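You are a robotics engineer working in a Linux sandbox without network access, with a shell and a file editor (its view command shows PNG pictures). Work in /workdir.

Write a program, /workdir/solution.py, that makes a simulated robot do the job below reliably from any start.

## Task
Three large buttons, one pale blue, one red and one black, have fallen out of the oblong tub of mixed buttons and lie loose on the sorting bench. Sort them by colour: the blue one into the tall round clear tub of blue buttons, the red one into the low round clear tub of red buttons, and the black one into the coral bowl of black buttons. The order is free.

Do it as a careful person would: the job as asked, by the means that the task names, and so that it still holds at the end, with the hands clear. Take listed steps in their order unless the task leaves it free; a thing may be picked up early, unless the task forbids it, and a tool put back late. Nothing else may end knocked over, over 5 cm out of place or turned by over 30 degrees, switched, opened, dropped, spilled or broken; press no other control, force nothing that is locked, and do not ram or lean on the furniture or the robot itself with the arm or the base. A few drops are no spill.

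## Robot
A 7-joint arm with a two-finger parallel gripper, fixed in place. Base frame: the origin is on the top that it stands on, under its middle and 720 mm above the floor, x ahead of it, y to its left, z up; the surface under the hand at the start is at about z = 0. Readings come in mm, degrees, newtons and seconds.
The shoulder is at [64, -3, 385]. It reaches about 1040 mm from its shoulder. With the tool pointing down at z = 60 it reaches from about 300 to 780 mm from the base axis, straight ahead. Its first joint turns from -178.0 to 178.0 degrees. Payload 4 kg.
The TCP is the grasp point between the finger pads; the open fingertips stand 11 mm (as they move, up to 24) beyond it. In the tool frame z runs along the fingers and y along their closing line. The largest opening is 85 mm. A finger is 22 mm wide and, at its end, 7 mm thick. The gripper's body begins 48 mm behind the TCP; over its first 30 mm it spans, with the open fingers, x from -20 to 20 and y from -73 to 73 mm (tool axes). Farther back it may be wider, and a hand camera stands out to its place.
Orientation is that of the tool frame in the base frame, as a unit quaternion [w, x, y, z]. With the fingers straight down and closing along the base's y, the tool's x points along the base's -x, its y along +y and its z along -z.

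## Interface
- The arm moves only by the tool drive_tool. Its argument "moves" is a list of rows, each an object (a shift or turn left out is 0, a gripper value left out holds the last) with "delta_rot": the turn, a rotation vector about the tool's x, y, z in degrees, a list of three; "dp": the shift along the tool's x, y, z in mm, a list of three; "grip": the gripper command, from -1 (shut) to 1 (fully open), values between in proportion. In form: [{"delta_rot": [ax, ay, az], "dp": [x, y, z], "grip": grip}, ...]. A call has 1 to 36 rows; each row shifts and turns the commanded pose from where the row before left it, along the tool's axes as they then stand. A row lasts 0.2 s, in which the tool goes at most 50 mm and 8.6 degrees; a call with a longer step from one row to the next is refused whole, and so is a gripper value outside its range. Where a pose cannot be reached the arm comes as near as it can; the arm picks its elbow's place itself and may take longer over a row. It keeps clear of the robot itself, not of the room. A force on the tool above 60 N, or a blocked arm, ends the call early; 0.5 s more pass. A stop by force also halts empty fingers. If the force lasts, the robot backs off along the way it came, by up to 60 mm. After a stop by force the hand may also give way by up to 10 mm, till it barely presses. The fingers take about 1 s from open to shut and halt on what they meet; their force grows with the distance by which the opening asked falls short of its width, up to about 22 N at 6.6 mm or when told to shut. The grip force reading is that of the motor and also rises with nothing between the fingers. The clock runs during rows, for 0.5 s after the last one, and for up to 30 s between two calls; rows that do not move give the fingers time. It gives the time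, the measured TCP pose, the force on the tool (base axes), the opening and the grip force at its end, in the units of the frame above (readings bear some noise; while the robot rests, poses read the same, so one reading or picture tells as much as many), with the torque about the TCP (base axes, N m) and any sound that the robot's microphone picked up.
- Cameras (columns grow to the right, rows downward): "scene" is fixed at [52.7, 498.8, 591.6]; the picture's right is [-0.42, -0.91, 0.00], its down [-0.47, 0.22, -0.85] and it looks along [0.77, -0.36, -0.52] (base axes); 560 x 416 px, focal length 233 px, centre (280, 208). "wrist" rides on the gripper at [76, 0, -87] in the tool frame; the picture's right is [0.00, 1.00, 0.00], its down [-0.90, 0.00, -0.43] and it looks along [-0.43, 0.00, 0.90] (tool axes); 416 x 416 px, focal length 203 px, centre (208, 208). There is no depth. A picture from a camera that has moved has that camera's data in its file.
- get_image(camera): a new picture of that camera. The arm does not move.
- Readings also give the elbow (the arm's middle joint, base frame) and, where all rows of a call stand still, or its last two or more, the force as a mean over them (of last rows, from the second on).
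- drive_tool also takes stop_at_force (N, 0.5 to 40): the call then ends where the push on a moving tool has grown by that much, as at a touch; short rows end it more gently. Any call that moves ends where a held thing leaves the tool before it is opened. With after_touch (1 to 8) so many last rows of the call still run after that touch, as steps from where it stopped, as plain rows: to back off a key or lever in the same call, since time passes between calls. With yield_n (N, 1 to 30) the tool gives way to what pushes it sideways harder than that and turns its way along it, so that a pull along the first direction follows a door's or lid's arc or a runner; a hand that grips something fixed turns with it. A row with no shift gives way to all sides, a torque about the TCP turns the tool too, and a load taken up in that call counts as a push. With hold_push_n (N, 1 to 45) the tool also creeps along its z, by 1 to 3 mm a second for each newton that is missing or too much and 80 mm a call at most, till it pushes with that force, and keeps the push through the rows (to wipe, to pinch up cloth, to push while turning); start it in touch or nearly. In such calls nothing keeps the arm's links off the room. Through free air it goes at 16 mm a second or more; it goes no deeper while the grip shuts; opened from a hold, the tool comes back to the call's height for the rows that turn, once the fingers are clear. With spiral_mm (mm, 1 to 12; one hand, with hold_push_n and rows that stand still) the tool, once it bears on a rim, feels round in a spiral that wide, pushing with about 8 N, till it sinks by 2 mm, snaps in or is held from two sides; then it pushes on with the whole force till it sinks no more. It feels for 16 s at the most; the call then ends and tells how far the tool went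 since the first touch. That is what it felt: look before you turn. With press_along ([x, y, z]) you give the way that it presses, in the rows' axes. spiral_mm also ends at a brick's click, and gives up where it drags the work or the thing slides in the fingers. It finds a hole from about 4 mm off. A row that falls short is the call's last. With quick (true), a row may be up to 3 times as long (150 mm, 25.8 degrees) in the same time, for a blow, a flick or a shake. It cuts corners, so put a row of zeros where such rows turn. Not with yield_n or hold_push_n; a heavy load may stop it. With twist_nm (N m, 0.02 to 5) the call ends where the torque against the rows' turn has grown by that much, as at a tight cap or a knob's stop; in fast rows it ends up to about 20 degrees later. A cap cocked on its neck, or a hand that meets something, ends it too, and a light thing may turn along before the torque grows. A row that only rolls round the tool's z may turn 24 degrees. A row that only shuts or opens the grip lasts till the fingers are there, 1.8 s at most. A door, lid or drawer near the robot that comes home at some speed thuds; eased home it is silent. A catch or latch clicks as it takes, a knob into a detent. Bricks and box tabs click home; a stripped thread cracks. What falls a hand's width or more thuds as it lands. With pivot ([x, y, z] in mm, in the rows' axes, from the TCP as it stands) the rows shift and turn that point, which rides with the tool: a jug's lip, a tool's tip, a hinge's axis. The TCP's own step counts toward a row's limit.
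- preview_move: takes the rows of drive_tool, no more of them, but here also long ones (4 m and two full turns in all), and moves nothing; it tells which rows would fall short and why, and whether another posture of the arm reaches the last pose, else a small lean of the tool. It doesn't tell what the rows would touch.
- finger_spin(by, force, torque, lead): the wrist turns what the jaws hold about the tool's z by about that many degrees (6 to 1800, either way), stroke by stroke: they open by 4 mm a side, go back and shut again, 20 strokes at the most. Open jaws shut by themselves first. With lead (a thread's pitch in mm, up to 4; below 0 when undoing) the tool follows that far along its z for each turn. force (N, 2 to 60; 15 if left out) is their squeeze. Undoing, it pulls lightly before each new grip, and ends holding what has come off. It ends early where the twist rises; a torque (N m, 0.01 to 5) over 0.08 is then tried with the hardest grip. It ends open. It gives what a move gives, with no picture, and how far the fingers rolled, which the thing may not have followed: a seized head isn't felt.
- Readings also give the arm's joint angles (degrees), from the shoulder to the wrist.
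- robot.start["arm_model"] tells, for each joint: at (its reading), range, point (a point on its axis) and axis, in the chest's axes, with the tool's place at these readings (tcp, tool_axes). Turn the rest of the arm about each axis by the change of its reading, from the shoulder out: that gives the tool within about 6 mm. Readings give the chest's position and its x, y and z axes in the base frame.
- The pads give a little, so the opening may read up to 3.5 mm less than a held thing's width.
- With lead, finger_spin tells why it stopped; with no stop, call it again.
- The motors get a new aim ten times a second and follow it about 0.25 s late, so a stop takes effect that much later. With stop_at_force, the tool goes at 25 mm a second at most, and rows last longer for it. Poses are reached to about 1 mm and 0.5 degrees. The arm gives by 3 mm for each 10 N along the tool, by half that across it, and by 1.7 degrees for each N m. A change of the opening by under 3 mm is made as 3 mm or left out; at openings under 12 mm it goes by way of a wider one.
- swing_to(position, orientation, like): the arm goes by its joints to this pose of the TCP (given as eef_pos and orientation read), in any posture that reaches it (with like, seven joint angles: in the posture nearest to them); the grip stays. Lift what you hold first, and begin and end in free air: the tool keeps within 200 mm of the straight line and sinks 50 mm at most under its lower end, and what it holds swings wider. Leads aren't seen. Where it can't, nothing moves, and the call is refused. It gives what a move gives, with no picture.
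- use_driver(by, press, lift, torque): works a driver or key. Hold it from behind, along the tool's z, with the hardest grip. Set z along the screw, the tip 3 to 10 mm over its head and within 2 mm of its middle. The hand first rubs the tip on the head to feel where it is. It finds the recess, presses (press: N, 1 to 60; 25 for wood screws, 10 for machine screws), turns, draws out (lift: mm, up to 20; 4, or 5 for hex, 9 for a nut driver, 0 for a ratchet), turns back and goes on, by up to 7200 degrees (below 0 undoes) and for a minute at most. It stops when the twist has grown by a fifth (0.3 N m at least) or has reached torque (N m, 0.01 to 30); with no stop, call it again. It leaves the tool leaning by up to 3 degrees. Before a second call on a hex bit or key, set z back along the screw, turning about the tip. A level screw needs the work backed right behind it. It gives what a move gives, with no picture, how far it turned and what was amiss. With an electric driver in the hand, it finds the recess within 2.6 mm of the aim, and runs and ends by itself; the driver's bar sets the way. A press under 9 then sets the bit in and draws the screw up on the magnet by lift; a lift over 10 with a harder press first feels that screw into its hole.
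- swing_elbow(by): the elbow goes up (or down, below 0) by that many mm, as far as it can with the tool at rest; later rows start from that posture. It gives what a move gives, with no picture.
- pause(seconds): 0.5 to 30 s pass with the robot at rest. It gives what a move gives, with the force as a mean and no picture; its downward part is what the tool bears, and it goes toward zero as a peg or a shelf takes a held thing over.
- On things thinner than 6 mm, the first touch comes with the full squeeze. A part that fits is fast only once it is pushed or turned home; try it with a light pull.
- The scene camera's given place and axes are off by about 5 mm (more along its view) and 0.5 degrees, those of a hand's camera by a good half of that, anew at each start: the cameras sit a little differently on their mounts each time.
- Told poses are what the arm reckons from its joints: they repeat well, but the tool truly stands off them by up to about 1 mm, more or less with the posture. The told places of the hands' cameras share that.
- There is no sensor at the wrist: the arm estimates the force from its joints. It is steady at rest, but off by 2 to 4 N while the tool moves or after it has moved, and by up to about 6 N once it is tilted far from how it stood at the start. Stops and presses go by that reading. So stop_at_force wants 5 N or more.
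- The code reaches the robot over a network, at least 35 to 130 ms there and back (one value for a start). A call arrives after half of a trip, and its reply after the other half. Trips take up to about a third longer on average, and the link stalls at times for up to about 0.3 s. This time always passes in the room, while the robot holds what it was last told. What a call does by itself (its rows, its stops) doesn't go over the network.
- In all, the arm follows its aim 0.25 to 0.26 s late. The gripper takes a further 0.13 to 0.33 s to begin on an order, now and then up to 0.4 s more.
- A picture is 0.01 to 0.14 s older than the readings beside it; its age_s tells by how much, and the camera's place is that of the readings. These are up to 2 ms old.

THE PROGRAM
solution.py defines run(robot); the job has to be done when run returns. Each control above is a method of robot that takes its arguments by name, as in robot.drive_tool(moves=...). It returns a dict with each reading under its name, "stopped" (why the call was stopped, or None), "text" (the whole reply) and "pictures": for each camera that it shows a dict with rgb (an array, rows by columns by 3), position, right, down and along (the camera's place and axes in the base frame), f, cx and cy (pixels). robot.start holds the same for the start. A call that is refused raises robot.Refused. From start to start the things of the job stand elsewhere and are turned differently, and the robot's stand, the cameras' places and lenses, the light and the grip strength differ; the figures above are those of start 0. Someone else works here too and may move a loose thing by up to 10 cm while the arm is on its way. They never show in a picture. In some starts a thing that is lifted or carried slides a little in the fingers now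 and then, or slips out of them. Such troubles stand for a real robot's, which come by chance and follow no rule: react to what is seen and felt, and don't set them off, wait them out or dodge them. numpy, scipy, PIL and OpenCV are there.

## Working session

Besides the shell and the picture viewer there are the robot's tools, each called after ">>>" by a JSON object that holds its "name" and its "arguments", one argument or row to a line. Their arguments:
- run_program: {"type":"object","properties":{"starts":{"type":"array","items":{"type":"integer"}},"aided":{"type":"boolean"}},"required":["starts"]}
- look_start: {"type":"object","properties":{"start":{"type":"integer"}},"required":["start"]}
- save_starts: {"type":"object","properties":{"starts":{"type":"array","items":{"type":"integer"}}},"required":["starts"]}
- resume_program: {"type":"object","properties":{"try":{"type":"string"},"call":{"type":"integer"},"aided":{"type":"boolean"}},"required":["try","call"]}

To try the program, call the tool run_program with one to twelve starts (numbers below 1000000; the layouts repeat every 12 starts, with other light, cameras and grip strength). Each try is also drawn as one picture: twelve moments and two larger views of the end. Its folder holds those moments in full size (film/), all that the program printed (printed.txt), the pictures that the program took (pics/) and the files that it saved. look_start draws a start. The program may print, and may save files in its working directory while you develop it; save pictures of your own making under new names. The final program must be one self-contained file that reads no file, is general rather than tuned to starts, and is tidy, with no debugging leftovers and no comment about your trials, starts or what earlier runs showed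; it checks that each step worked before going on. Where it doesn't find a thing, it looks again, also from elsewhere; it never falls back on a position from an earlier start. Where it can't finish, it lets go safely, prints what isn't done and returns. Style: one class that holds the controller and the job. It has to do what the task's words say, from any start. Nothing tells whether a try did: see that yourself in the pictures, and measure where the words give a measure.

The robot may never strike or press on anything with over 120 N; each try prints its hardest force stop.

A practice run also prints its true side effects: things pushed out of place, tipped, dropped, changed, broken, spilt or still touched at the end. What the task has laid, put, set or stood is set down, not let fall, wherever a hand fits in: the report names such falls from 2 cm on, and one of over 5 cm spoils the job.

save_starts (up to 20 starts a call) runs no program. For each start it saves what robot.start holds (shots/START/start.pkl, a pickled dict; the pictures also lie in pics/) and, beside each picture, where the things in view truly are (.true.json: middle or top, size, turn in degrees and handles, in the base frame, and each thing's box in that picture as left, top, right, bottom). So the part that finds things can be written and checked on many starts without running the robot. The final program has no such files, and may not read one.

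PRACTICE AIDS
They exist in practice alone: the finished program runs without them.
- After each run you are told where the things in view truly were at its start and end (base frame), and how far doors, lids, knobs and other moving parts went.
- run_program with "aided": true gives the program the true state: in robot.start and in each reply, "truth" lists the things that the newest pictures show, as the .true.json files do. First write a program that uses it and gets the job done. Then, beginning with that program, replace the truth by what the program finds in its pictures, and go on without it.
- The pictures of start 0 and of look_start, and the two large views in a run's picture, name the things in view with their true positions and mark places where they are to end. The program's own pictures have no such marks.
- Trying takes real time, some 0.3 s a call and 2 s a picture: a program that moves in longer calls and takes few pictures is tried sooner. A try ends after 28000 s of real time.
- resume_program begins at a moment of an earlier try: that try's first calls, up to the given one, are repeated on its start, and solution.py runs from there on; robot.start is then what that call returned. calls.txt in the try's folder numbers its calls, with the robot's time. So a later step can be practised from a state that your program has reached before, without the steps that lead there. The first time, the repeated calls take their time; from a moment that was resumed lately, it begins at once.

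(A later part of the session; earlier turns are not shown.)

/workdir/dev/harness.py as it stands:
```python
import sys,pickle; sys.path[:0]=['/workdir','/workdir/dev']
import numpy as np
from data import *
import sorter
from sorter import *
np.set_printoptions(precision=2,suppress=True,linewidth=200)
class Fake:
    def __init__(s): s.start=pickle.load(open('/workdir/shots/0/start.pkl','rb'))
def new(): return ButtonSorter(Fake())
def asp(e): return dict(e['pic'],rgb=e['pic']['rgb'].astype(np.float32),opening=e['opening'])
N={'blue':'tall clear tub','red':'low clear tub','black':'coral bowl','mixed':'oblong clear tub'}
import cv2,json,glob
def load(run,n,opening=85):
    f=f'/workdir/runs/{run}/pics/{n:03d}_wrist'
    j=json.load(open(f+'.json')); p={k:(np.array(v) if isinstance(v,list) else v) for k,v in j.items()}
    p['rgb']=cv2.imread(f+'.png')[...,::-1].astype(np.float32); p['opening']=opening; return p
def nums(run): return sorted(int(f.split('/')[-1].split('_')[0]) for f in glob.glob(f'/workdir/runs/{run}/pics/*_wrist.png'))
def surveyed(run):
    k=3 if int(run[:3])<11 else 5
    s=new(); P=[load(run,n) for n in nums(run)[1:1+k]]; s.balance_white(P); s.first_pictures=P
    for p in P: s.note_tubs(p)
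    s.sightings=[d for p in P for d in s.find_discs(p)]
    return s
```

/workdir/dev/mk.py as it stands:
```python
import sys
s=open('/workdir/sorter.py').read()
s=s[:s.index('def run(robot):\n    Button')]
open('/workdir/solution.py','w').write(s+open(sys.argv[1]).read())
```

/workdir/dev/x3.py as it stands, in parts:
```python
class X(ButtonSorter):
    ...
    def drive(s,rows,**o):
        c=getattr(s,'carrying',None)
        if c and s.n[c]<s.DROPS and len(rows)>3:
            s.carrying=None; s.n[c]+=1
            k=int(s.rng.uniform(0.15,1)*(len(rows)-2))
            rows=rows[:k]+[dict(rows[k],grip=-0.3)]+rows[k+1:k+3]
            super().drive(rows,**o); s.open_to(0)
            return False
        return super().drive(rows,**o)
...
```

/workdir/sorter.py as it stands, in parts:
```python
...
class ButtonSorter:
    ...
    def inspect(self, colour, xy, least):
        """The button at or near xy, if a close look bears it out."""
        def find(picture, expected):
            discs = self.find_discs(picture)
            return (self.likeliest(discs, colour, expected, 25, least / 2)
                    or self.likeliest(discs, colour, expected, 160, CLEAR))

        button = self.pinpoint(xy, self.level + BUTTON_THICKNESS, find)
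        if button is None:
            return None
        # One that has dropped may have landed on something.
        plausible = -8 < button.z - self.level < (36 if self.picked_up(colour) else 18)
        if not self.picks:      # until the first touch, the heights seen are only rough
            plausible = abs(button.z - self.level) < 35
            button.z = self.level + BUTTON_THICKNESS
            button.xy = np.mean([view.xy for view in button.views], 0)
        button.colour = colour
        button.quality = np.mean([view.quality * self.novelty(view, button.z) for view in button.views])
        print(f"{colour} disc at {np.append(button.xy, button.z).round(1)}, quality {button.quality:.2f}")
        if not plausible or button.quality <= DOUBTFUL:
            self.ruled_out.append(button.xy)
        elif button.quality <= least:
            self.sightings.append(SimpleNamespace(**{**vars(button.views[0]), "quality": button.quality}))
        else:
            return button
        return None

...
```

View /workdir/dev/s.png

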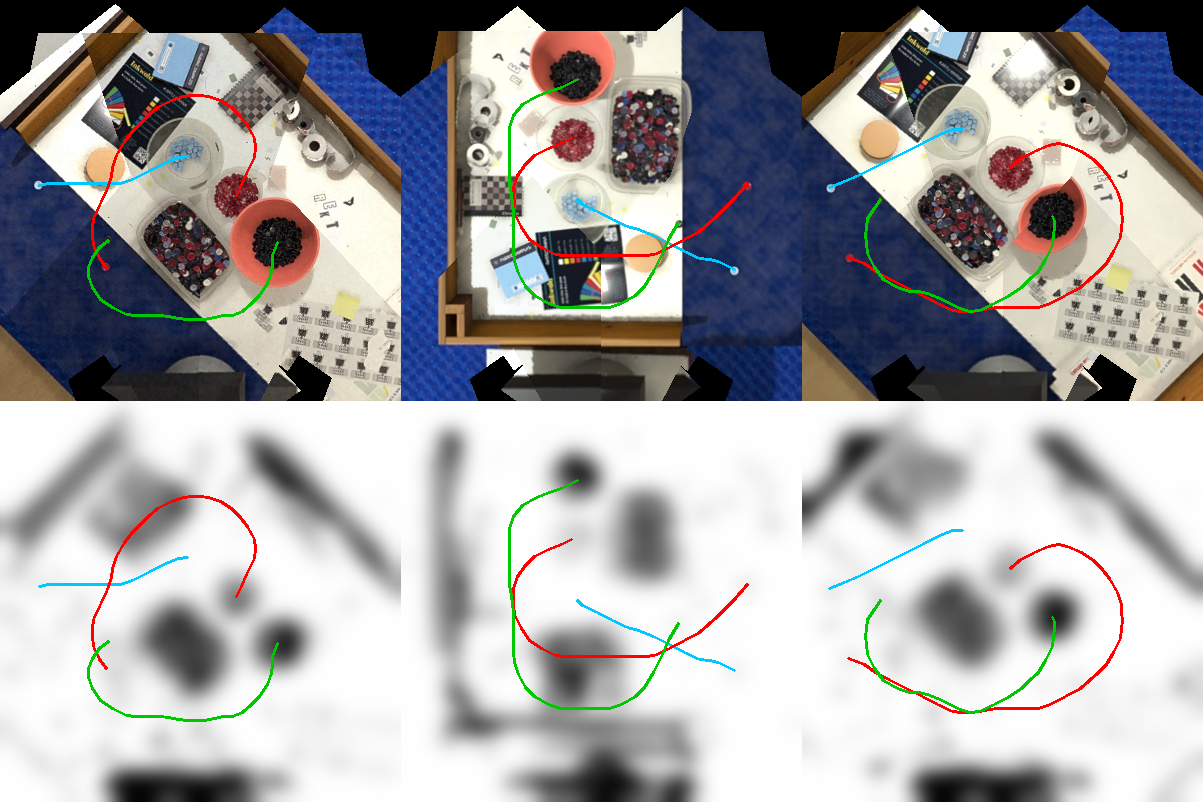

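```bash
cd /workdir; sed -i 's/DROPS=3/DROPS=5/; s/k=int(s.rng.uniform(0.15,1)\*(len(rows)-2))/k=int(s.rng.uniform(0.15,0.5 if s.n[c]<3 else 0.8)*(len(rows)-2))/' dev/x3.py
cat >> dev/x3.py <<'E'
import builtins
_log=[]
def print(*a,**k):
    t=' '.join(map(str,a)); _log.append(t)
    if t.startswith('gripped') or ' tub at [' in t and 'let go' not in t or t.startswith('coral bowl at'): return
    builtins.print(t.replace(' button left the fingers at',' DROP').replace('; looking for it','').replace(' disc at','').replace(', quality',''))
E
sed -i 's/        print(f"{colour} disc at {np.append(button.xy, button.z).round(1)}, /        print(f"{colour} disc at {np.append(button.xy, button.z).round().astype(int)}, /' sorter.py
python3 dev/mk.py dev/x3.py
```

```text
(no output)
```

>>> {"name": "run_program", "arguments": {
  "starts": [12,14,17,18,20,21],
  "aided": true
}}

```text
start 12: the program ran to its end; ended at 1055 s after 564 calls; force stops 0; side effects: catalogue tipped; catalogue was pushed out of place; flyer was pushed out of place; flyer was pushed out of place; flyer was pushed out of place; flyer was pushed out of place; picture: runs/012_start12/film.png
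truly, at the start (base frame, mm): extra large blue button middle [537.0, 401.0, 2.0], turned -155.0 degrees; tall clear tub middle [607.0, 28.0, 53.0], turned -135.0 degrees; extra large red button middle [332.0, 233.0, 2.0], turned -135.0 degrees; low clear tub middle [510.0, -90.0, 30.0], turned -135.0 degrees; coral bowl middle [391.0, -194.0, 43.0], turned -135.0 degrees; small clear bag middle [554.0, -193.0, 7.0]; cut-out letter middle [504.0, -299.0, 6.0], its own corners [[515.0, -280.0, 7.0], [486.0, -286.0, 4.0], [492.0, -318.0, 4.0], [521.0, -312.0, 7.0]], 100% lying open; black roll tail middle [668.0, -275.0, 40.0], its own corners [[661.0, -254.0, 50.0], [693.0, -263.0, 6.0], [691.0, -252.0, 28.0], [651.0, -258.0, 73.0]], 19% lying open; lilac paper scrap middle [580.0, -141.0, 4.0], its own corners [[584.0, -132.0, 4.0], [570.0, -140.0, 4.0], [576.0, -150.0, 4.0], [590.0, -142.0, 4.0]], 100% lying open; white sticker roll middle [624.0, -288.0, 17.0], turned -135.0 degrees; pale grey paper scrap middle [623.0, -173.0, 4.0], its own corners [[619.0, -165.0, 4.0], [615.0, -179.0, 4.0], [627.0, -182.0, 4.0], [631.0, -168.0, 4.0]], 100% lying open; letter backing sheet middle [439.0, -328.0, 5.0], its own corners [[494.0, -289.0, 5.0], [372.0, -318.0, 4.0], [383.0, -366.0, 4.0], [505.0, -338.0, 5.0]], 100% lying open; torn-off sticker strip middle [617.0, -347.0, 18.0], its own corners [[611.0, -337.0, 4.0], [696.0, -315.0, 4.0], [696.0, -315.0, 31.0], [611.0, -337.0, 31.0]], 15% lying open; black sticker roll middle [674.0, -263.0, 17.0], turned -135.0 degrees; brown roll tail middle [725.0, -214.0, 40.0], its own corners [[728.0, -248.0, 6.0], [701.0, -212.0, 50.0], [699.0, -202.0, 73.0], [719.0, -253.0, 29.0]], 20% lying open; brown sticker roll middle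 [710.0, -228.0, 18.0], turned -115.0 degrees
truly, at the end (base frame, mm): tall clear tub middle [607.0, 28.0, 53.0], turned -135.0 degrees; low clear tub middle [510.0, -90.0, 30.0], turned -135.0 degrees; coral bowl middle [392.0, -193.0, 43.0], turned -136.0 degrees; transfer sheet middle [102.0, -231.0, 38.0], its own corners [[22.0, -392.0, 7.0], [16.0, -98.0, 115.0], [117.0, -71.0, 66.0], [192.0, -388.0, 23.0]], 86% lying open; oblong transfer offcut middle [190.0, -156.0, 5.0], its own corners [[203.0, -130.0, 4.0], [160.0, -159.0, 4.0], [176.0, -182.0, 4.0], [219.0, -153.0, 4.0]], 100% lying open; cut-out transfer middle [219.0, -164.0, 5.0], its own corners [[220.0, -128.0, 4.0], [183.0, -160.0, 6.0], [230.0, -188.0, 4.0], [239.0, -180.0, 4.0]], 100% lying open; yellow note middle [279.0, -375.0, 5.0], its own corners [[297.0, -340.0, 4.0], [243.0, -357.0, 4.0], [260.0, -410.0, 8.0], [314.0, -393.0, 8.0]], 100% lying open; track suit flyer middle [72.0, -534.0, 79.0], its own corners [[185.0, -554.0, 7.0], [162.0, -698.0, 116.0], [133.0, -416.0, 156.0], [-22.0, -385.0, 21.0]], 53% lying open; large catalogue middle [358.0, -416.0, 62.0], turned -141.0 degrees; large catalogue cover middle [196.0, -546.0, 68.0], turned to 178.0 degrees (shut 0.0, open 178.0); uniform flyer middle [205.0, -547.0, 43.0], its own corners [[357.0, -505.0, 41.0], [334.0, -677.0, 72.0], [201.0, -447.0, 90.0], [35.0, -455.0, 18.0]], 66% lying open; letter backing sheet middle [439.0, -328.0, 5.0], its own corners [[494.0, -289.0, 5.0], [372.0, -318.0, 4.0], [383.0, -366.0, 4.0], [505.0, -338.0, 5.0]], 100% lying open; small catalogue cover middle [240.0, -577.0, 7.0], turned to -0.0 degrees (shut 0.0, open 178.0); oblong clear tub middle [382.0, 30.0, 34.0], turned -137.0 degrees
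truly, parts that move: spiral notebook cover turns from 0 (shut) to 178 (open) degrees: -0 at the start, -0 to -0 on the way, -0 at the end; large catalogue cover turns from 0 (shut) to 178 (open) degrees: -0 at the start, -0 to 178 on the way, 178 at the end; small catalogue cover turns from 0 (shut) to 178 (open) degrees: -0 at the start, -0 to -0 on the way, -0 at the end
blue [537 401   4] 1.00
the blue DROP [560. 280. 149.]
blue [548 317   7] 0.84
the blue DROP [556. 165. 150.]
blue [524 148   7] 0.93
the blue DROP [607.  44. 150.]
red [333 233   4] 0.90
the red DROP [631. 220. 149.]
red [609 228  23] 0.96
the red DROP [765.  96. 149.]
red [755 119   8] 0.81
the red DROP [ 640. -138.  150.]
red [ 645 -151    7] 0.91
the red DROP [ 531. -101.  150.]
black [399 227   3] 0.89
the black DROP [200.  92. 149.]
black [259 142   3] 0.90
   grasp roll -115 lean 6 off 5.0 rim 72 true [258.0, 142.0, 2.0] t 347
the black DROP [204. -13. 150.]
black [ 115 -239    6] 0.35
   grasp roll -70 lean -6 off 5.0 rim 189 true None t 480
the grip found no button (opening 0.0)
black [ 118 -243    5] 0.32
   grasp roll -5 lean 0 off 7.0 rim 186 true None t 535
the grip found no button (opening 0.3)
black [ 113 -244    7] 0.31
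   grasp roll -125 lean 6 off 5.0 rim 191 true None t 595
the grip found no button (opening 0.0)
black [ 108 -256    7] 0.33
   grasp roll -35 lean 0 off 0.0 rim 199 true None t 652
the grip found no button (opening 0.0)
black [ 158 -266    4] 0.31
   grasp roll 20 lean 0 off 0.0 rim 153 true None t 712
the grip found no button (opening 1.2)
black [ 149 -372   11] 0.35
   grasp roll 80 lean 0 off 0.0 rim 210 true None t 774
the grip found no button (opening 30.9)
black [  95 -361   12] 0.33
   grasp roll -25 lean 0 off 0.0 rim 249 true None t 819
the grip found no button (opening 0.0)
black [ 148 -372    9] 0.28
   grasp roll 15 lean 0 off 0.0 rim 210 true None t 877
the grip found no button (opening 9.6)
blue button: in the tall tub
red button: in the low tub
black button: NOT DONE, it was not found

start 14: the program ran to its end; ended at 648 s after 336 calls; force stops 0; side effects: none; picture: runs/012_start14/film.png
truly, at the start (base frame, mm): extra large blue button middle [547.0, 309.0, 2.0], turned 42.0 degrees; tall clear tub middle [677.0, 28.0, 53.0], turned -135.0 degrees; extra large red button middle [437.0, 207.0, 2.0], turned 114.0 degrees; low clear tub middle [581.0, -90.0, 30.0], turned -135.0 degrees; extra large black button middle [578.0, 198.0, 6.0], turned 9.0 degrees; coral bowl middle [462.0, -194.0, 43.0], turned -135.0 degrees; oblong clear tub middle [453.0, 30.0, 34.0], turned -137.0 degrees
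truly, at the end (base frame, mm): tall clear tub middle [680.0, 21.0, 53.0], turned -136.0 degrees; low clear tub middle [579.0, -82.0, 30.0], turned -136.0 degrees; extra large black button middle [433.0, -179.0, 29.0], turned 99.0 degrees; coral bowl middle [462.0, -194.0, 43.0], turned -135.0 degrees; cut-out transfer middle [290.0, -165.0, 5.0], its own corners [[292.0, -129.0, 4.0], [254.0, -159.0, 6.0], [300.0, -189.0, 5.0], [310.0, -181.0, 4.0]], 100% lying open; oblong transfer offcut middle [263.0, -160.0, 5.0], its own corners [[271.0, -132.0, 4.0], [236.0, -170.0, 4.0], [256.0, -189.0, 4.0], [291.0, -151.0, 4.0]], 100% lying open; oblong clear tub middle [453.0, 30.0, 34.0], turned -137.0 degrees; pointed transfer offcut middle [266.0, -210.0, 4.0], its own corners [[262.0, -192.0, 4.0], [262.0, -192.0, 4.0], [265.0, -226.0, 4.0], [282.0, -214.0, 4.0]], 100% lying open; yellow note middle [307.0, -361.0, 6.0], its own corners [[291.0, -325.0, 5.0], [271.0, -377.0, 8.0], [323.0, -397.0, 9.0], [343.0, -345.0, 7.0]], 100% lying open; small clear bag middle [625.0, -170.0, 7.0]; blank grey slip middle [106.0, -308.0, 11.0], its own corners [[117.0, -280.0, 10.0], [80.0, -322.0, 10.0], [95.0, -336.0, 10.0], [133.0, -294.0, 10.0]], 100% lying open; transfer sheet middle [213.0, -381.0, 8.0], its own corners [[155.0, -199.0, 4.0], [100.0, -535.0, 10.0], [270.0, -563.0, 7.0], [325.0, -226.0, 4.0]], 100% lying open; apron flyer middle [105.0, -389.0, 9.0], its own corners [[70.0, -197.0, 9.0], [-84.0, -338.0, 8.0], [140.0, -581.0, 9.0], [293.0, -440.0, 8.0]], 100% lying open; track suit flyer middle [108.0, -404.0, 9.0], its own corners [[66.0, -214.0, 9.0], [-82.0, -360.0, 9.0], [149.0, -595.0, 9.0], [297.0, -449.0, 9.0]], 100% lying open; white sticker roll middle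 [694.0, -288.0, 17.0], turned -135.0 degrees
truly, parts that move: small catalogue cover turns from 0 (shut) to 178 (open) degrees: -0 at the start, -0 to -0 on the way, -0 at the end; large catalogue cover turns from 0 (shut) to 178 (open) degrees: -0 at the start, -0 to -0 on the way, -0 at the end; spiral notebook cover turns from 0 (shut) to 178 (open) degrees: -0 at the start, -0 to -0 on the way, -0 at the end
blue [547 309   4] 1.00
the blue DROP [641. 140. 150.]
blue [632 161   7] 0.99
the blue DROP [670.  80. 150.]
blue [657 115   7] 0.76
   grasp roll 65 lean -30 off 6.9 rim 12 true [657.0, 114.0, 6.0] t 90
the grip found no button (opening 0.0)
blue [684 100   9] 0.93
   grasp roll 80 lean -36 off 6.9 rim -5 true [683.0, 100.0, 6.0] t 118
the grip found no button (opening 0.0)
blue [686  91   8] 0.73
there is no room for the hand at that button
blue [686  91   8] 0.67
there is no room for the hand at that button
blue [686  91   7] 0.67
there is no room for the hand at that button
red [437 207   4] 0.93
the red DROP [ 269. -200.  149.]
red [ 342 -281    7] 0.99
the red DROP [ 504. -367.  150.]
red [ 459 -370    7] 0.99
the red DROP [ 620. -150.  149.]
red [ 605 -155    7] 0.89
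   grasp roll -55 lean -36 off 6.9 rim -7 true [604.0, -156.0, 6.0] t 351
the red DROP [ 630. -199.  150.]
red [ 535 -242    7] 0.89
   grasp roll -10 lean -30 off 6.9 rim -3 true [535.0, -243.0, 6.0] t 386
the red DROP [ 575. -270.  106.]
red [ 564 -226    7] 0.90
   grasp roll 0 lean -18 off 7.1 rim 15 true [563.0, -227.0, 6.0] t 416
the red DROP [ 627. -206.  150.]
red [ 614 -224    7] 0.99
let go in the low tub at [578.9 -82.2  40.6]
black [578 199   8] 0.88
the black DROP [410. 280. 149.]
black [428 274   3] 0.95
the black DROP [231.  20. 148.]
black [272  80   2] 0.92
   grasp roll -20 lean -6 off 3.5 rim 66 true [272.0, 80.0, 2.0] t 552
the black DROP [ 349. -169.  151.]
black [ 317 -142    7] 0.89
the black DROP [ 411. -180.  149.]
blue button: NOT DONE, it was not found
red button: in the low tub
black button: in the coral bowl

start 17: the program ran to its end; ended at 648 s after 333 calls; force stops 0; side effects: scrap lilac on the floor; small bag on the floor; small bag was pushed out of place; picture: runs/012_start17/film.png
truly, at the start (base frame, mm): extra large blue button middle [476.0, 424.0, 2.0], turned 91.0 degrees; tall clear tub middle [677.0, 28.0, 53.0], turned -135.0 degrees; extra large red button middle [370.0, 279.0, 2.0], turned -4.0 degrees; low clear tub middle [581.0, -91.0, 30.0], turned -135.0 degrees; extra large black button middle [515.0, 290.0, 2.0], turned -138.0 degrees; coral bowl middle [462.0, -194.0, 43.0], turned -135.0 degrees; oblong clear tub middle [453.0, 30.0, 34.0], turned -137.0 degrees; peach lid middle [651.0, 238.0, 12.0], turned -135.0 degrees
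truly, at the end (base frame, mm): tall clear tub middle [677.0, 28.0, 53.0], turned -135.0 degrees; extra large red button middle [721.0, -262.0, 14.0], turned 102.0 degrees; low clear tub middle [581.0, -91.0, 30.0], turned -135.0 degrees; extra large black button middle [435.0, -184.0, 31.0], turned 39.0 degrees; coral bowl middle [463.0, -195.0, 43.0], turned -135.0 degrees; letter backing sheet middle [509.0, -328.0, 5.0], its own corners [[564.0, -290.0, 5.0], [443.0, -318.0, 4.0], [454.0, -366.0, 4.0], [576.0, -338.0, 5.0]], 100% lying open; cut-out letter middle [574.0, -299.0, 6.0], its own corners [[586.0, -280.0, 7.0], [557.0, -286.0, 4.0], [563.0, -318.0, 4.0], [592.0, -312.0, 7.0]], 100% lying open; yellow note middle [306.0, -357.0, 6.0], its own corners [[289.0, -321.0, 5.0], [271.0, -374.0, 8.0], [323.0, -393.0, 9.0], [342.0, -340.0, 7.0]], 100% lying open; pointed transfer offcut middle [266.0, -210.0, 4.0], its own corners [[262.0, -192.0, 4.0], [262.0, -192.0, 4.0], [264.0, -226.0, 4.0], [281.0, -214.0, 4.0]], 100% lying open; cut-out transfer middle [292.0, -166.0, 5.0], its own corners [[290.0, -129.0, 4.0], [256.0, -164.0, 6.0], [306.0, -188.0, 4.0], [314.0, -179.0, 4.0]], 100% lying open; sticker backing scrap middle [639.0, -409.0, 5.0], its own corners [[640.0, -385.0, 4.0], [616.0, -417.0, 4.0], [637.0, -434.0, 4.0], [661.0, -402.0, 4.0]], 100% lying open; torn-off sticker strip middle [687.0, -347.0, 18.0], its own corners [[681.0, -337.0, 4.0], [767.0, -315.0, 4.0], [767.0, -315.0, 31.0], [681.0, -337.0, 31.0]], 15% lying open; white sticker roll middle [694.0, -288.0, 17.0], turned -135.0 degrees; oblong transfer offcut middle [264.0, -161.0, 5.0], its own corners [[271.0, -132.0, 4.0], [236.0, -170.0, 4.0], [256.0, -190.0, 4.0], [292.0, -152.0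, 4.0]], 100% lying open; transfer sheet middle [212.0, -379.0, 8.0], its own corners [[150.0, -199.0, 4.0], [103.0, -536.0, 10.0], [274.0, -560.0, 7.0], [321.0, -222.0, 4.0]], 100% lying open; black roll tail middle [739.0, -275.0, 40.0], its own corners [[731.0, -255.0, 50.0], [764.0, -263.0, 6.0], [761.0, -252.0, 28.0], [722.0, -258.0, 73.0]], 19% lying open
truly, parts that move: spiral notebook cover turns from 0 (shut) to 178 (open) degrees: -0 at the start, -0 to -0 on the way, -0 at the end; large catalogue cover turns from 0 (shut) to 178 (open) degrees: -0 at the start, -0 to -0 on the way, -0 at the end; small catalogue cover turns from 0 (shut) to 178 (open) degrees: -0 at the start, -0 to -0 on the way, -0 at the end
blue [476 424   4] 0.99
the blue DROP [560. 310. 149.]
red [370 280   3] 0.89
the red DROP [233.  54. 150.]
red [233  70   3] 0.99
   grasp roll -125 lean 18 off 7.1 rim 94 true [232.0, 70.0, 2.0] t 170
the grip found no button (opening 0.0)
red [228  66   3] 0.90
   grasp roll 135 lean 18 off 7.1 rim 96 true None t 193
the red DROP [ 240. -127.  149.]
red [ 240 -107    7] 0.93
   grasp roll -135 lean 12 off 6.4 rim 119 true [240.0, -108.0, 6.0] t 222
the red DROP [ 636. -254.  150.]
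red [ 627 -283    7] 0.83
the red DROP [ 637. -186.  149.]
red [ 666 -221    7] 0.84
the grip found no button (opening 0.0)
red [ 670 -247    7] 0.83
   grasp roll -15 lean 0 off 0.0 rim 106 true None t 321
the red DROP [ 619. -137.  150.]
black [514 291   3] 0.86
the black DROP [241.  33. 150.]
black [244  66   2] 0.91
   grasp roll 5 lean -12 off 6.4 rim 82 true [244.0, 65.0, 2.0] t 424
the black DROP [ 301. -120.  150.]
black [ 329 -146    8] 0.78
the black DROP [ 396. -187.  149.]
black [ 315 -208    7] 0.92
the black DROP [ 411. -190.  149.]
black [ 362 -186    8] 0.87
   grasp roll 35 lean 18 off 6.2 rim 11 true [362.0, -187.0, 6.0] t 523
the grip found no button (opening 0.0)
black [ 376 -165    8] 0.80
   grasp roll 0 lean 18 off 6.2 rim 2 true [375.0, -164.0, 6.0] t 556
the black DROP [ 358. -155.   88.]
black [ 377 -162    7] 0.89
   grasp roll 40 lean 36 off 6.9 rim 1 true [377.0, -162.0, 6.0] t 593
the black DROP [ 420. -190.  150.]
blue button: NOT DONE, it was not found
red button: in the low tub
black button: in the coral bowl

start 18: the program ran to its end; ended at 629 s after 320 calls; force stops 0; side effects: none; picture: runs/012_start18/film.png
truly, at the start (base frame, mm): extra large blue button middle [327.0, -333.0, -6.0], turned 101.0 degrees; tall clear tub middle [501.0, 59.0, 45.0], turned 0.0 degrees; extra large red button middle [541.0, -365.0, -6.0], turned 29.0 degrees; low clear tub middle [654.0, 74.0, 22.0], turned 0.0 degrees; extra large black button middle [445.0, -193.0, -2.0], turned -27.0 degrees; coral bowl middle [811.0, 64.0, 35.0], turned 0.0 degrees; peach lid middle [372.0, -108.0, 4.0], turned 0.0 degrees
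truly, at the end (base frame, mm): extra large blue button middle [500.0, 69.0, 4.0], turned 113.0 degrees; tall clear tub middle [501.0, 59.0, 45.0], turned 0.0 degrees; low clear tub middle [654.0, 74.0, 22.0], turned 0.0 degrees; coral bowl middle [811.0, 64.0, 35.0], turned 0.0 degrees; black roll tail middle [672.0, 317.0, 32.0], its own corners [[663.0, 297.0, 42.0], [646.0, 326.0, -2.0], [640.0, 317.0, 20.0], [672.0, 293.0, 65.0]], 19% lying open; brown roll tail middle [589.0, 314.0, 32.0], its own corners [[611.0, 340.0, -2.0], [605.0, 296.0, 42.0], [599.0, 288.0, 65.0], [621.0, 338.0, 21.0]], 20% lying open; black sticker roll middle [659.0, 312.0, 9.0], turned 0.0 degrees; brown sticker roll middle [609.0, 313.0, 10.0], turned 20.0 degrees; white sticker roll middle [713.0, 295.0, 9.0], turned 0.0 degrees; lemon paper scrap middle [593.0, 265.0, -4.0], its own corners [[589.0, 255.0, -4.0], [599.0, 257.0, -4.0], [596.0, 275.0, -4.0], [586.0, 273.0, -4.0]], 100% lying open; torn-off sticker strip middle [759.0, 331.0, 10.0], its own corners [[757.0, 320.0, -4.0], [680.0, 365.0, -4.0], [680.0, 365.0, 23.0], [757.0, 320.0, 23.0]], 15% lying open; marker cap middle [556.0, 358.0, 3.0], turned -90.0 degrees; pale grey paper scrap middle [632.0, 213.0, -4.0], its own corners [[629.0, 205.0, -4.0], [641.0, 212.0, -4.0], [635.0, 222.0, -4.0], [623.0, 215.0, -4.0]], 100% lying open; spiral notebook cover middle [511.0, 274.0, 3.0], turned to -0.0 degrees (shut 0.0, open 178.0); small clear bag middle [695.0, 178.0, -1.0]; spiral notebook middle [511.0, 274.0, -1.0], turned 0.0 degrees
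truly, parts that move: spiral notebook cover turns from 0 (shut) to 178 (open) degrees: -0 at the start, -0 to -0 on the way, -0 at the end
blue [ 327 -333    4] 0.95
the blue DROP [ 401. -160.  142.]
blue [ 383 -197   -1] 0.68
the blue DROP [ 420. -111.  142.]
blue [ 460 -151   -1] 0.94
the blue DROP [453. -37. 142.]
blue [453 -84  -1] 0.93
the blue DROP [471.  -0. 142.]
blue [443 -26  -1] 0.93
   grasp roll -90 lean -18 off 7.1 rim 26 true [443.0, -25.0, -2.0] t 159
the blue DROP [469.   0. 142.]
blue [455 -30  -1] 0.85
   grasp roll 25 lean 30 off 7.4 rim 24 true [455.0, -30.0, -2.0] t 202
the blue DROP [425. -40.  66.]
blue [459 -26  -1] 0.80
   grasp roll 35 lean 30 off 7.4 rim 19 true [458.0, -26.0, -2.0] t 240
let go in the tall tub at [501.6  58.4  31.8]
red [ 541 -365   -5] 0.91
the red DROP [ 360. -120.  142.]
black [ 445 -193   -2] 0.90
the black DROP [ 741. -258.  141.]
black [ 722 -260   -6] 0.90
   grasp roll -70 lean 6 off 5.0 rim 62 true [722.0, -259.0, -6.0] t 432
the black DROP [ 829. -171.  142.]
black [ 757 -231   -6] 0.88
   grasp roll -55 lean 12 off 7.8 rim 33 true [757.0, -231.0, -6.0] t 464
the black DROP [834. -45. 141.]
black [869 -57  -1] 0.80
   grasp roll 45 lean 36 off 6.9 rim 41 true [869.0, -57.0, -2.0] t 498
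the black DROP [830. -69. 142.]
black [660 311  21] 0.16
blue button: in the tall tub
red button: NOT DONE, it was not found
black button: NOT DONE, it was not found

start 20: the program ran to its end; ended at 681 s after 369 calls; force stops 0; side effects: none; picture: runs/012_start20/film.png
truly, at the start (base frame, mm): tall clear tub middle [677.0, 28.0, 53.0], turned -135.0 degrees; extra large red button middle [390.0, 274.0, 2.0], turned 118.0 degrees; low clear tub middle [581.0, -90.0, 30.0], turned -135.0 degrees; extra large black button middle [494.0, 228.0, 2.0], turned -97.0 degrees; coral bowl middle [462.0, -194.0, 43.0], turned -135.0 degrees; oblong clear tub middle [453.0, 30.0, 34.0], turned -137.0 degrees; lilac paper scrap middle [650.0, -141.0, 4.0], its own corners [[654.0, -132.0, 4.0], [640.0, -140.0, 4.0], [646.0, -150.0, 4.0], [660.0, -142.0, 4.0]], 100% lying open; small clear bag middle [625.0, -193.0, 7.0]; yellow paper scrap middle [629.0, 90.0, 4.0], its own corners [[633.0, 98.0, 4.0], [620.0, 92.0, 4.0], [625.0, 81.0, 4.0], [638.0, 88.0, 4.0]], 100% lying open; yellow paper scrap middle [613.0, 126.0, 4.0], its own corners [[609.0, 135.0, 4.0], [605.0, 120.0, 4.0], [617.0, 117.0, 4.0], [621.0, 132.0, 4.0]], 100% lying open; cut-out letter middle [574.0, -299.0, 6.0], its own corners [[586.0, -280.0, 7.0], [557.0, -286.0, 4.0], [563.0, -318.0, 4.0], [592.0, -312.0, 7.0]], 100% lying open; black roll tail middle [739.0, -275.0, 40.0], its own corners [[731.0, -254.0, 50.0], [764.0, -263.0, 6.0], [761.0, -252.0, 28.0], [721.0, -258.0, 73.0]], 19% lying open; brown roll tail middle [796.0, -214.0, 40.0], its own corners [[799.0, -248.0, 6.0], [771.0, -212.0, 50.0], [770.0, -202.0, 73.0], [790.0, -253.0, 29.0]], 20% lying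 open; white sticker roll middle [694.0, -288.0, 17.0], turned -135.0 degrees; black sticker roll middle [744.0, -263.0, 17.0], turned -135.0 degrees; letter backing sheet middle [509.0, -328.0, 5.0], its own corners [[564.0, -289.0, 5.0], [443.0, -318.0, 4.0], [454.0, -366.0, 4.0], [576.0, -338.0, 5.0]], 100% lying open
truly, at the end (base frame, mm): extra large blue button middle [656.0, 188.0, 14.0], turned -177.0 degrees; tall clear tub middle [677.0, 28.0, 53.0], turned -135.0 degrees; extra large red button middle [612.0, -132.0, 17.0], turned 156.0 degrees; low clear tub middle [581.0, -90.0, 30.0], turned -135.0 degrees; extra large black button middle [462.0, -196.0, 31.0], turned -66.0 degrees; coral bowl middle [462.0, -194.0, 43.0], turned -135.0 degrees; cut-out letter middle [575.0, -293.0, 6.0], its own corners [[588.0, -275.0, 7.0], [558.0, -280.0, 4.0], [563.0, -311.0, 4.0], [593.0, -306.0, 7.0]], 100% lying open; letter backing sheet middle [509.0, -320.0, 5.0], its own corners [[566.0, -283.0, 5.0], [443.0, -307.0, 4.0], [453.0, -356.0, 4.0], [575.0, -332.0, 5.0]], 100% lying open; small clear bag middle [625.0, -193.0, 7.0]; lilac paper scrap middle [650.0, -141.0, 4.0], its own corners [[654.0, -132.0, 4.0], [640.0, -140.0, 4.0], [646.0, -150.0, 4.0], [660.0, -142.0, 4.0]], 100% lying open; white sticker roll middle [694.0, -288.0, 17.0], turned -135.0 degrees; black roll tail middle [739.0, -275.0, 40.0], its own corners [[731.0, -254.0, 50.0], [764.0, -263.0, 6.0], [761.0, -252.0, 28.0], [721.0, -258.0, 73.0]], 19% lying open; pale grey paper scrap middle [694.0, -173.0, 4.0], its own corners [[690.0, -165.0, 4.0], [686.0, -179.0, 4.0], [698.0, -182.0, 4.0], [701.0, -168.0, 4.0]], 100% lying open; torn-off sticker strip middle [688.0, -347.0,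 18.0], its own corners [[681.0, -337.0, 4.0], [767.0, -315.0, 4.0], [767.0, -315.0, 31.0], [681.0, -337.0, 31.0]], 15% lying open; oblong clear tub middle [453.0, 30.0, 34.0], turned -137.0 degrees; cut-out transfer middle [296.0, -169.0, 5.0], its own corners [[294.0, -133.0, 4.0], [260.0, -168.0, 6.0], [310.0, -191.0, 4.0], [319.0, -182.0, 4.0]], 100% lying open
truly, parts that move: spiral notebook cover turns from 0 (shut) to 178 (open) degrees: -0 at the start, -0 to -0 on the way, -0 at the end; large catalogue cover turns from 0 (shut) to 178 (open) degrees: -0 at the start, -0 to -0 on the way, -0 at the end; small catalogue cover turns from 0 (shut) to 178 (open) degrees: -0 at the start, -0 to -0 on the way, -0 at the end
blue [542 429   4] 0.95
the blue DROP [551. 319. 151.]
blue [569 355   4] 0.99
the blue DROP [592. 230. 149.]
blue [579 263   8] 0.93
the blue DROP [669.  70. 149.]
blue [659 106   7] 0.82
   grasp roll 80 lean -36 off 6.9 rim 3 true [658.0, 106.0, 6.0] t 118
the blue DROP [651. 149. 149.]
red [391 274   4] 0.98
the red DROP [231.  40. 151.]
red [245  69   4] 0.98
   grasp roll -155 lean 12 off 6.4 rim 81 true [244.0, 69.0, 2.0] t 264
the red DROP [ 245. -156.  150.]
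red [ 278 -213    8] 0.89
the grip found no button (opening 0.0)
red [ 342 -218    8] 0.81
   grasp roll -115 lean 0 off 6.0 rim 30 true [341.0, -218.0, 6.0] t 323
the red DROP [ 591. -310.  151.]
red [ 581 -319    8] 0.83
the grip found no button (opening 0.0)
red [ 586 -297    8] 0.81
   grasp roll 155 lean 0 off 0.0 rim 73 true [586.0, -297.0, 6.0] t 375
the red DROP [ 627. -158.  149.]
red [ 687 -205    8] 0.92
the red DROP [ 600. -111.  149.]
black [494 228   4] 0.91
the black DROP [282. 212. 149.]
black [302 234   3] 0.95
the black DROP [240. -16. 149.]
black [212  16   4] 0.92
   grasp roll -130 lean 24 off 7.3 rim 98 true [211.0, 16.0, 2.0] t 523
the black DROP [280. -96. 150.]
black [291 -47   8] 0.95
   grasp roll -135 lean 6 off 4.5 rim 39 true [290.0, -47.0, 6.0] t 555
the black DROP [ 351. -160.  149.]
black [282 -26   7] 0.92
   grasp roll 20 lean -6 off 1.0 rim 35 true [282.0, -26.0, 6.0] t 587
the black DROP [293. -23.  98.]
black [266 -48   8] 0.98
   grasp roll -35 lean -12 off 6.8 rim 59 true [266.0, -48.0, 6.0] t 614
the black DROP [ 386. -176.  149.]
black [ 301 -199    7] 0.85
let go in the coral bowl at [ 460.8 -193.7   52.5]
blue button: NOT DONE, it was not found
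red button: in the low tub
black button: in the coral bowl

start 21: the program ran to its end; ended at 674 s after 340 calls; force stops 0; side effects: none; picture: runs/012_start21/film.png
truly, at the start (base frame, mm): extra large blue button middle [531.0, 431.0, 2.0], turned -151.0 degrees; tall clear tub middle [677.0, 99.0, 53.0], turned -135.0 degrees; extra large red button middle [356.0, 383.0, 2.0], turned -79.0 degrees; low clear tub middle [581.0, -20.0, 30.0], turned -135.0 degrees; extra large black button middle [502.0, 305.0, 2.0], turned -78.0 degrees; coral bowl middle [462.0, -123.0, 43.0], turned -135.0 degrees; peach lid middle [651.0, 308.0, 12.0], turned -135.0 degrees; oblong clear tub middle [453.0, 100.0, 34.0], turned -137.0 degrees
truly, at the end (base frame, mm): tall clear tub middle [677.0, 99.0, 53.0], turned -135.0 degrees; low clear tub middle [581.0, -20.0, 30.0], turned -135.0 degrees; coral bowl middle [462.0, -123.0, 43.0], turned -135.0 degrees; cut-out transfer middle [324.0, -86.0, 7.0], its own corners [[323.0, -50.0, 5.0], [288.0, -85.0, 5.0], [338.0, -105.0, 6.0], [343.0, -97.0, 14.0]], 100% lying open; oblong transfer offcut middle [266.0, -91.0, 5.0], its own corners [[274.0, -63.0, 4.0], [237.0, -99.0, 4.0], [257.0, -119.0, 4.0], [294.0, -83.0, 4.0]], 100% lying open; pointed transfer offcut middle [266.0, -139.0, 4.0], its own corners [[262.0, -122.0, 4.0], [262.0, -122.0, 4.0], [265.0, -155.0, 4.0], [281.0, -143.0, 4.0]], 100% lying open; yellow note middle [307.0, -290.0, 6.0], its own corners [[291.0, -254.0, 5.0], [271.0, -306.0, 8.0], [323.0, -326.0, 9.0], [343.0, -274.0, 7.0]], 100% lying open; oblong clear tub middle [453.0, 100.0, 34.0], turned -137.0 degrees; transfer sheet middle [212.0, -310.0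, 8.0], its own corners [[155.0, -128.0, 4.0], [100.0, -465.0, 10.0], [270.0, -492.0, 7.0], [325.0, -156.0, 4.0]], 100% lying open; letter backing sheet middle [516.0, -267.0, 5.0], its own corners [[572.0, -230.0, 4.0], [449.0, -255.0, 4.0], [459.0, -304.0, 4.0], [582.0, -279.0, 5.0]], 100% lying open; blank grey slip middle [106.0, -237.0, 11.0], its own corners [[117.0, -209.0, 10.0], [80.0, -251.0, 10.0], [95.0, -265.0, 10.0], [133.0, -224.0, 10.0]], 100% lying open; cut-out letter middle [581.0, -239.0, 5.0], its own corners [[591.0, -220.0, 6.0], [562.0, -227.0, 4.0], [570.0, -258.0, 4.0], [599.0, -251.0, 6.0]], 100% lying open; small clear bag middle [625.0, -122.0, 7.0]; apron flyer middle [105.0, -318.0, 9.0], its own corners [[70.0, -126.0, 9.0], [-84.0, -267.0, 8.0], [140.0, -510.0, 9.0], [293.0, -369.0, 8.0]], 100% lying open; polo shirt flyer middle [106.0, -324.0, 9.0], its own corners [[52.0, -136.0, 9.0], [-86.0, -291.0, 9.0], [160.0, -511.0, 9.0], [298.0, -356.0, 8.0]], 100% lying open; uniform flyer middle [96.0, -317.0, 8.0], its own corners [[46.0, -128.0, 8.0], [-96.0, -281.0, 8.0], [147.0, -505.0, 8.0], [288.0, -353.0, 8.0]], 100% lying open
truly, parts that move: small catalogue cover turns from 0 (shut) to 178 (open) degrees: -0 at the start, -0 to -0 on the way, -0 at the end; large catalogue cover turns from 0 (shut) to 178 (open) degrees: -0 at the start, -0 to -0 on the way, -0 at the end; spiral notebook cover turns from 0 (shut) to 178 (open) degrees: -0 at the start, -0 to -0 on the way, -0 at the end
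blue [531 430   4] 1.00
the blue DROP [574. 335. 150.]
blue [563 359   5] 0.85
the blue DROP [610. 249. 150.]
blue [575 289   7] 0.93
the blue DROP [610. 242. 150.]
blue [562 225   7] 0.95
the blue DROP [607. 219. 150.]
blue [572 246   8] 0.96
the blue DROP [640. 189. 150.]
blue [632 206   8] 0.84
   grasp roll 50 lean -18 off 8.1 rim 41 true [633.0, 206.0, 6.0] t 184
let go in the tall tub at [677.3  99.3  39.8]
red [355 382   4] 0.94
the red DROP [241. -82. 150.]
red [ 312 -101    7] 0.81
the red DROP [ 381. -279.  150.]
red [ 354 -267    7] 0.92
the red DROP [ 539. -290.  150.]
red [ 505 -305    7] 0.93
the red DROP [ 590. -249.  150.]
red [ 577 -263    8] 0.95
the red DROP [ 577. -264.  149.]
red [ 552 -250    7] 0.77
the red DROP [ 619. -190.  149.]
red [ 598 -218    7] 0.84
let go in the low tub at [580.1 -19.6  42. ]
black [501 305   3] 0.95
the black DROP [270. 330. 149.]
black [283 317   3] 0.91
the black DROP [207.  86. 149.]
black [184  85   4] 0.86
   grasp roll -130 lean 24 off 7.3 rim 122 true [184.0, 84.0, 2.0] t 534
the grip found no button (opening 30.7)
black [184  84   3] 0.90
   grasp roll 130 lean 24 off 7.3 rim 122 true [184.0, 84.0, 2.0] t 557
the black DROP [269. -22. 150.]
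black [322 -86  11] 0.40
the black DROP [ 400. -111.  149.]
black [327 -89   6] 0.18
blue button: in the tall tub
red button: in the low tub
black button: in the coral bowl
```

```bash
cd /workdir/dev; cat > t7.py <<'E'
from harness import *
def near(run,xy,lo,hi,k=2):
    out=[]
    for n in nums(run):
        p=load(run,n)
        if lo<=n<=hi and 300<p['position'][2]<350 and np.linalg.norm(p['position'][:2]-xy)<130: out.append(n)
    print(run,out); return out
fs=[]
for run,xy,pick in (('012_start12',(204,-13),None),('012_start17',(560,310),None),('012_start18',(360,-120),None),('012_start18',(830,-69),None),('012_start20',(651,149),None)):
    near(run,np.array(xy),0,999)
E
python3 t7.py
```

```text
012_start12 [237, 239, 309, 339, 369, 428]
012_start17 [34, 37, 52]
012_start18 [34, 37, 100, 123, 144, 190, 193, 206, 208, 324, 331]
012_start18 [215, 266, 284, 302, 304, 306, 318]
012_start20 [75, 96, 99, 126, 279]
```

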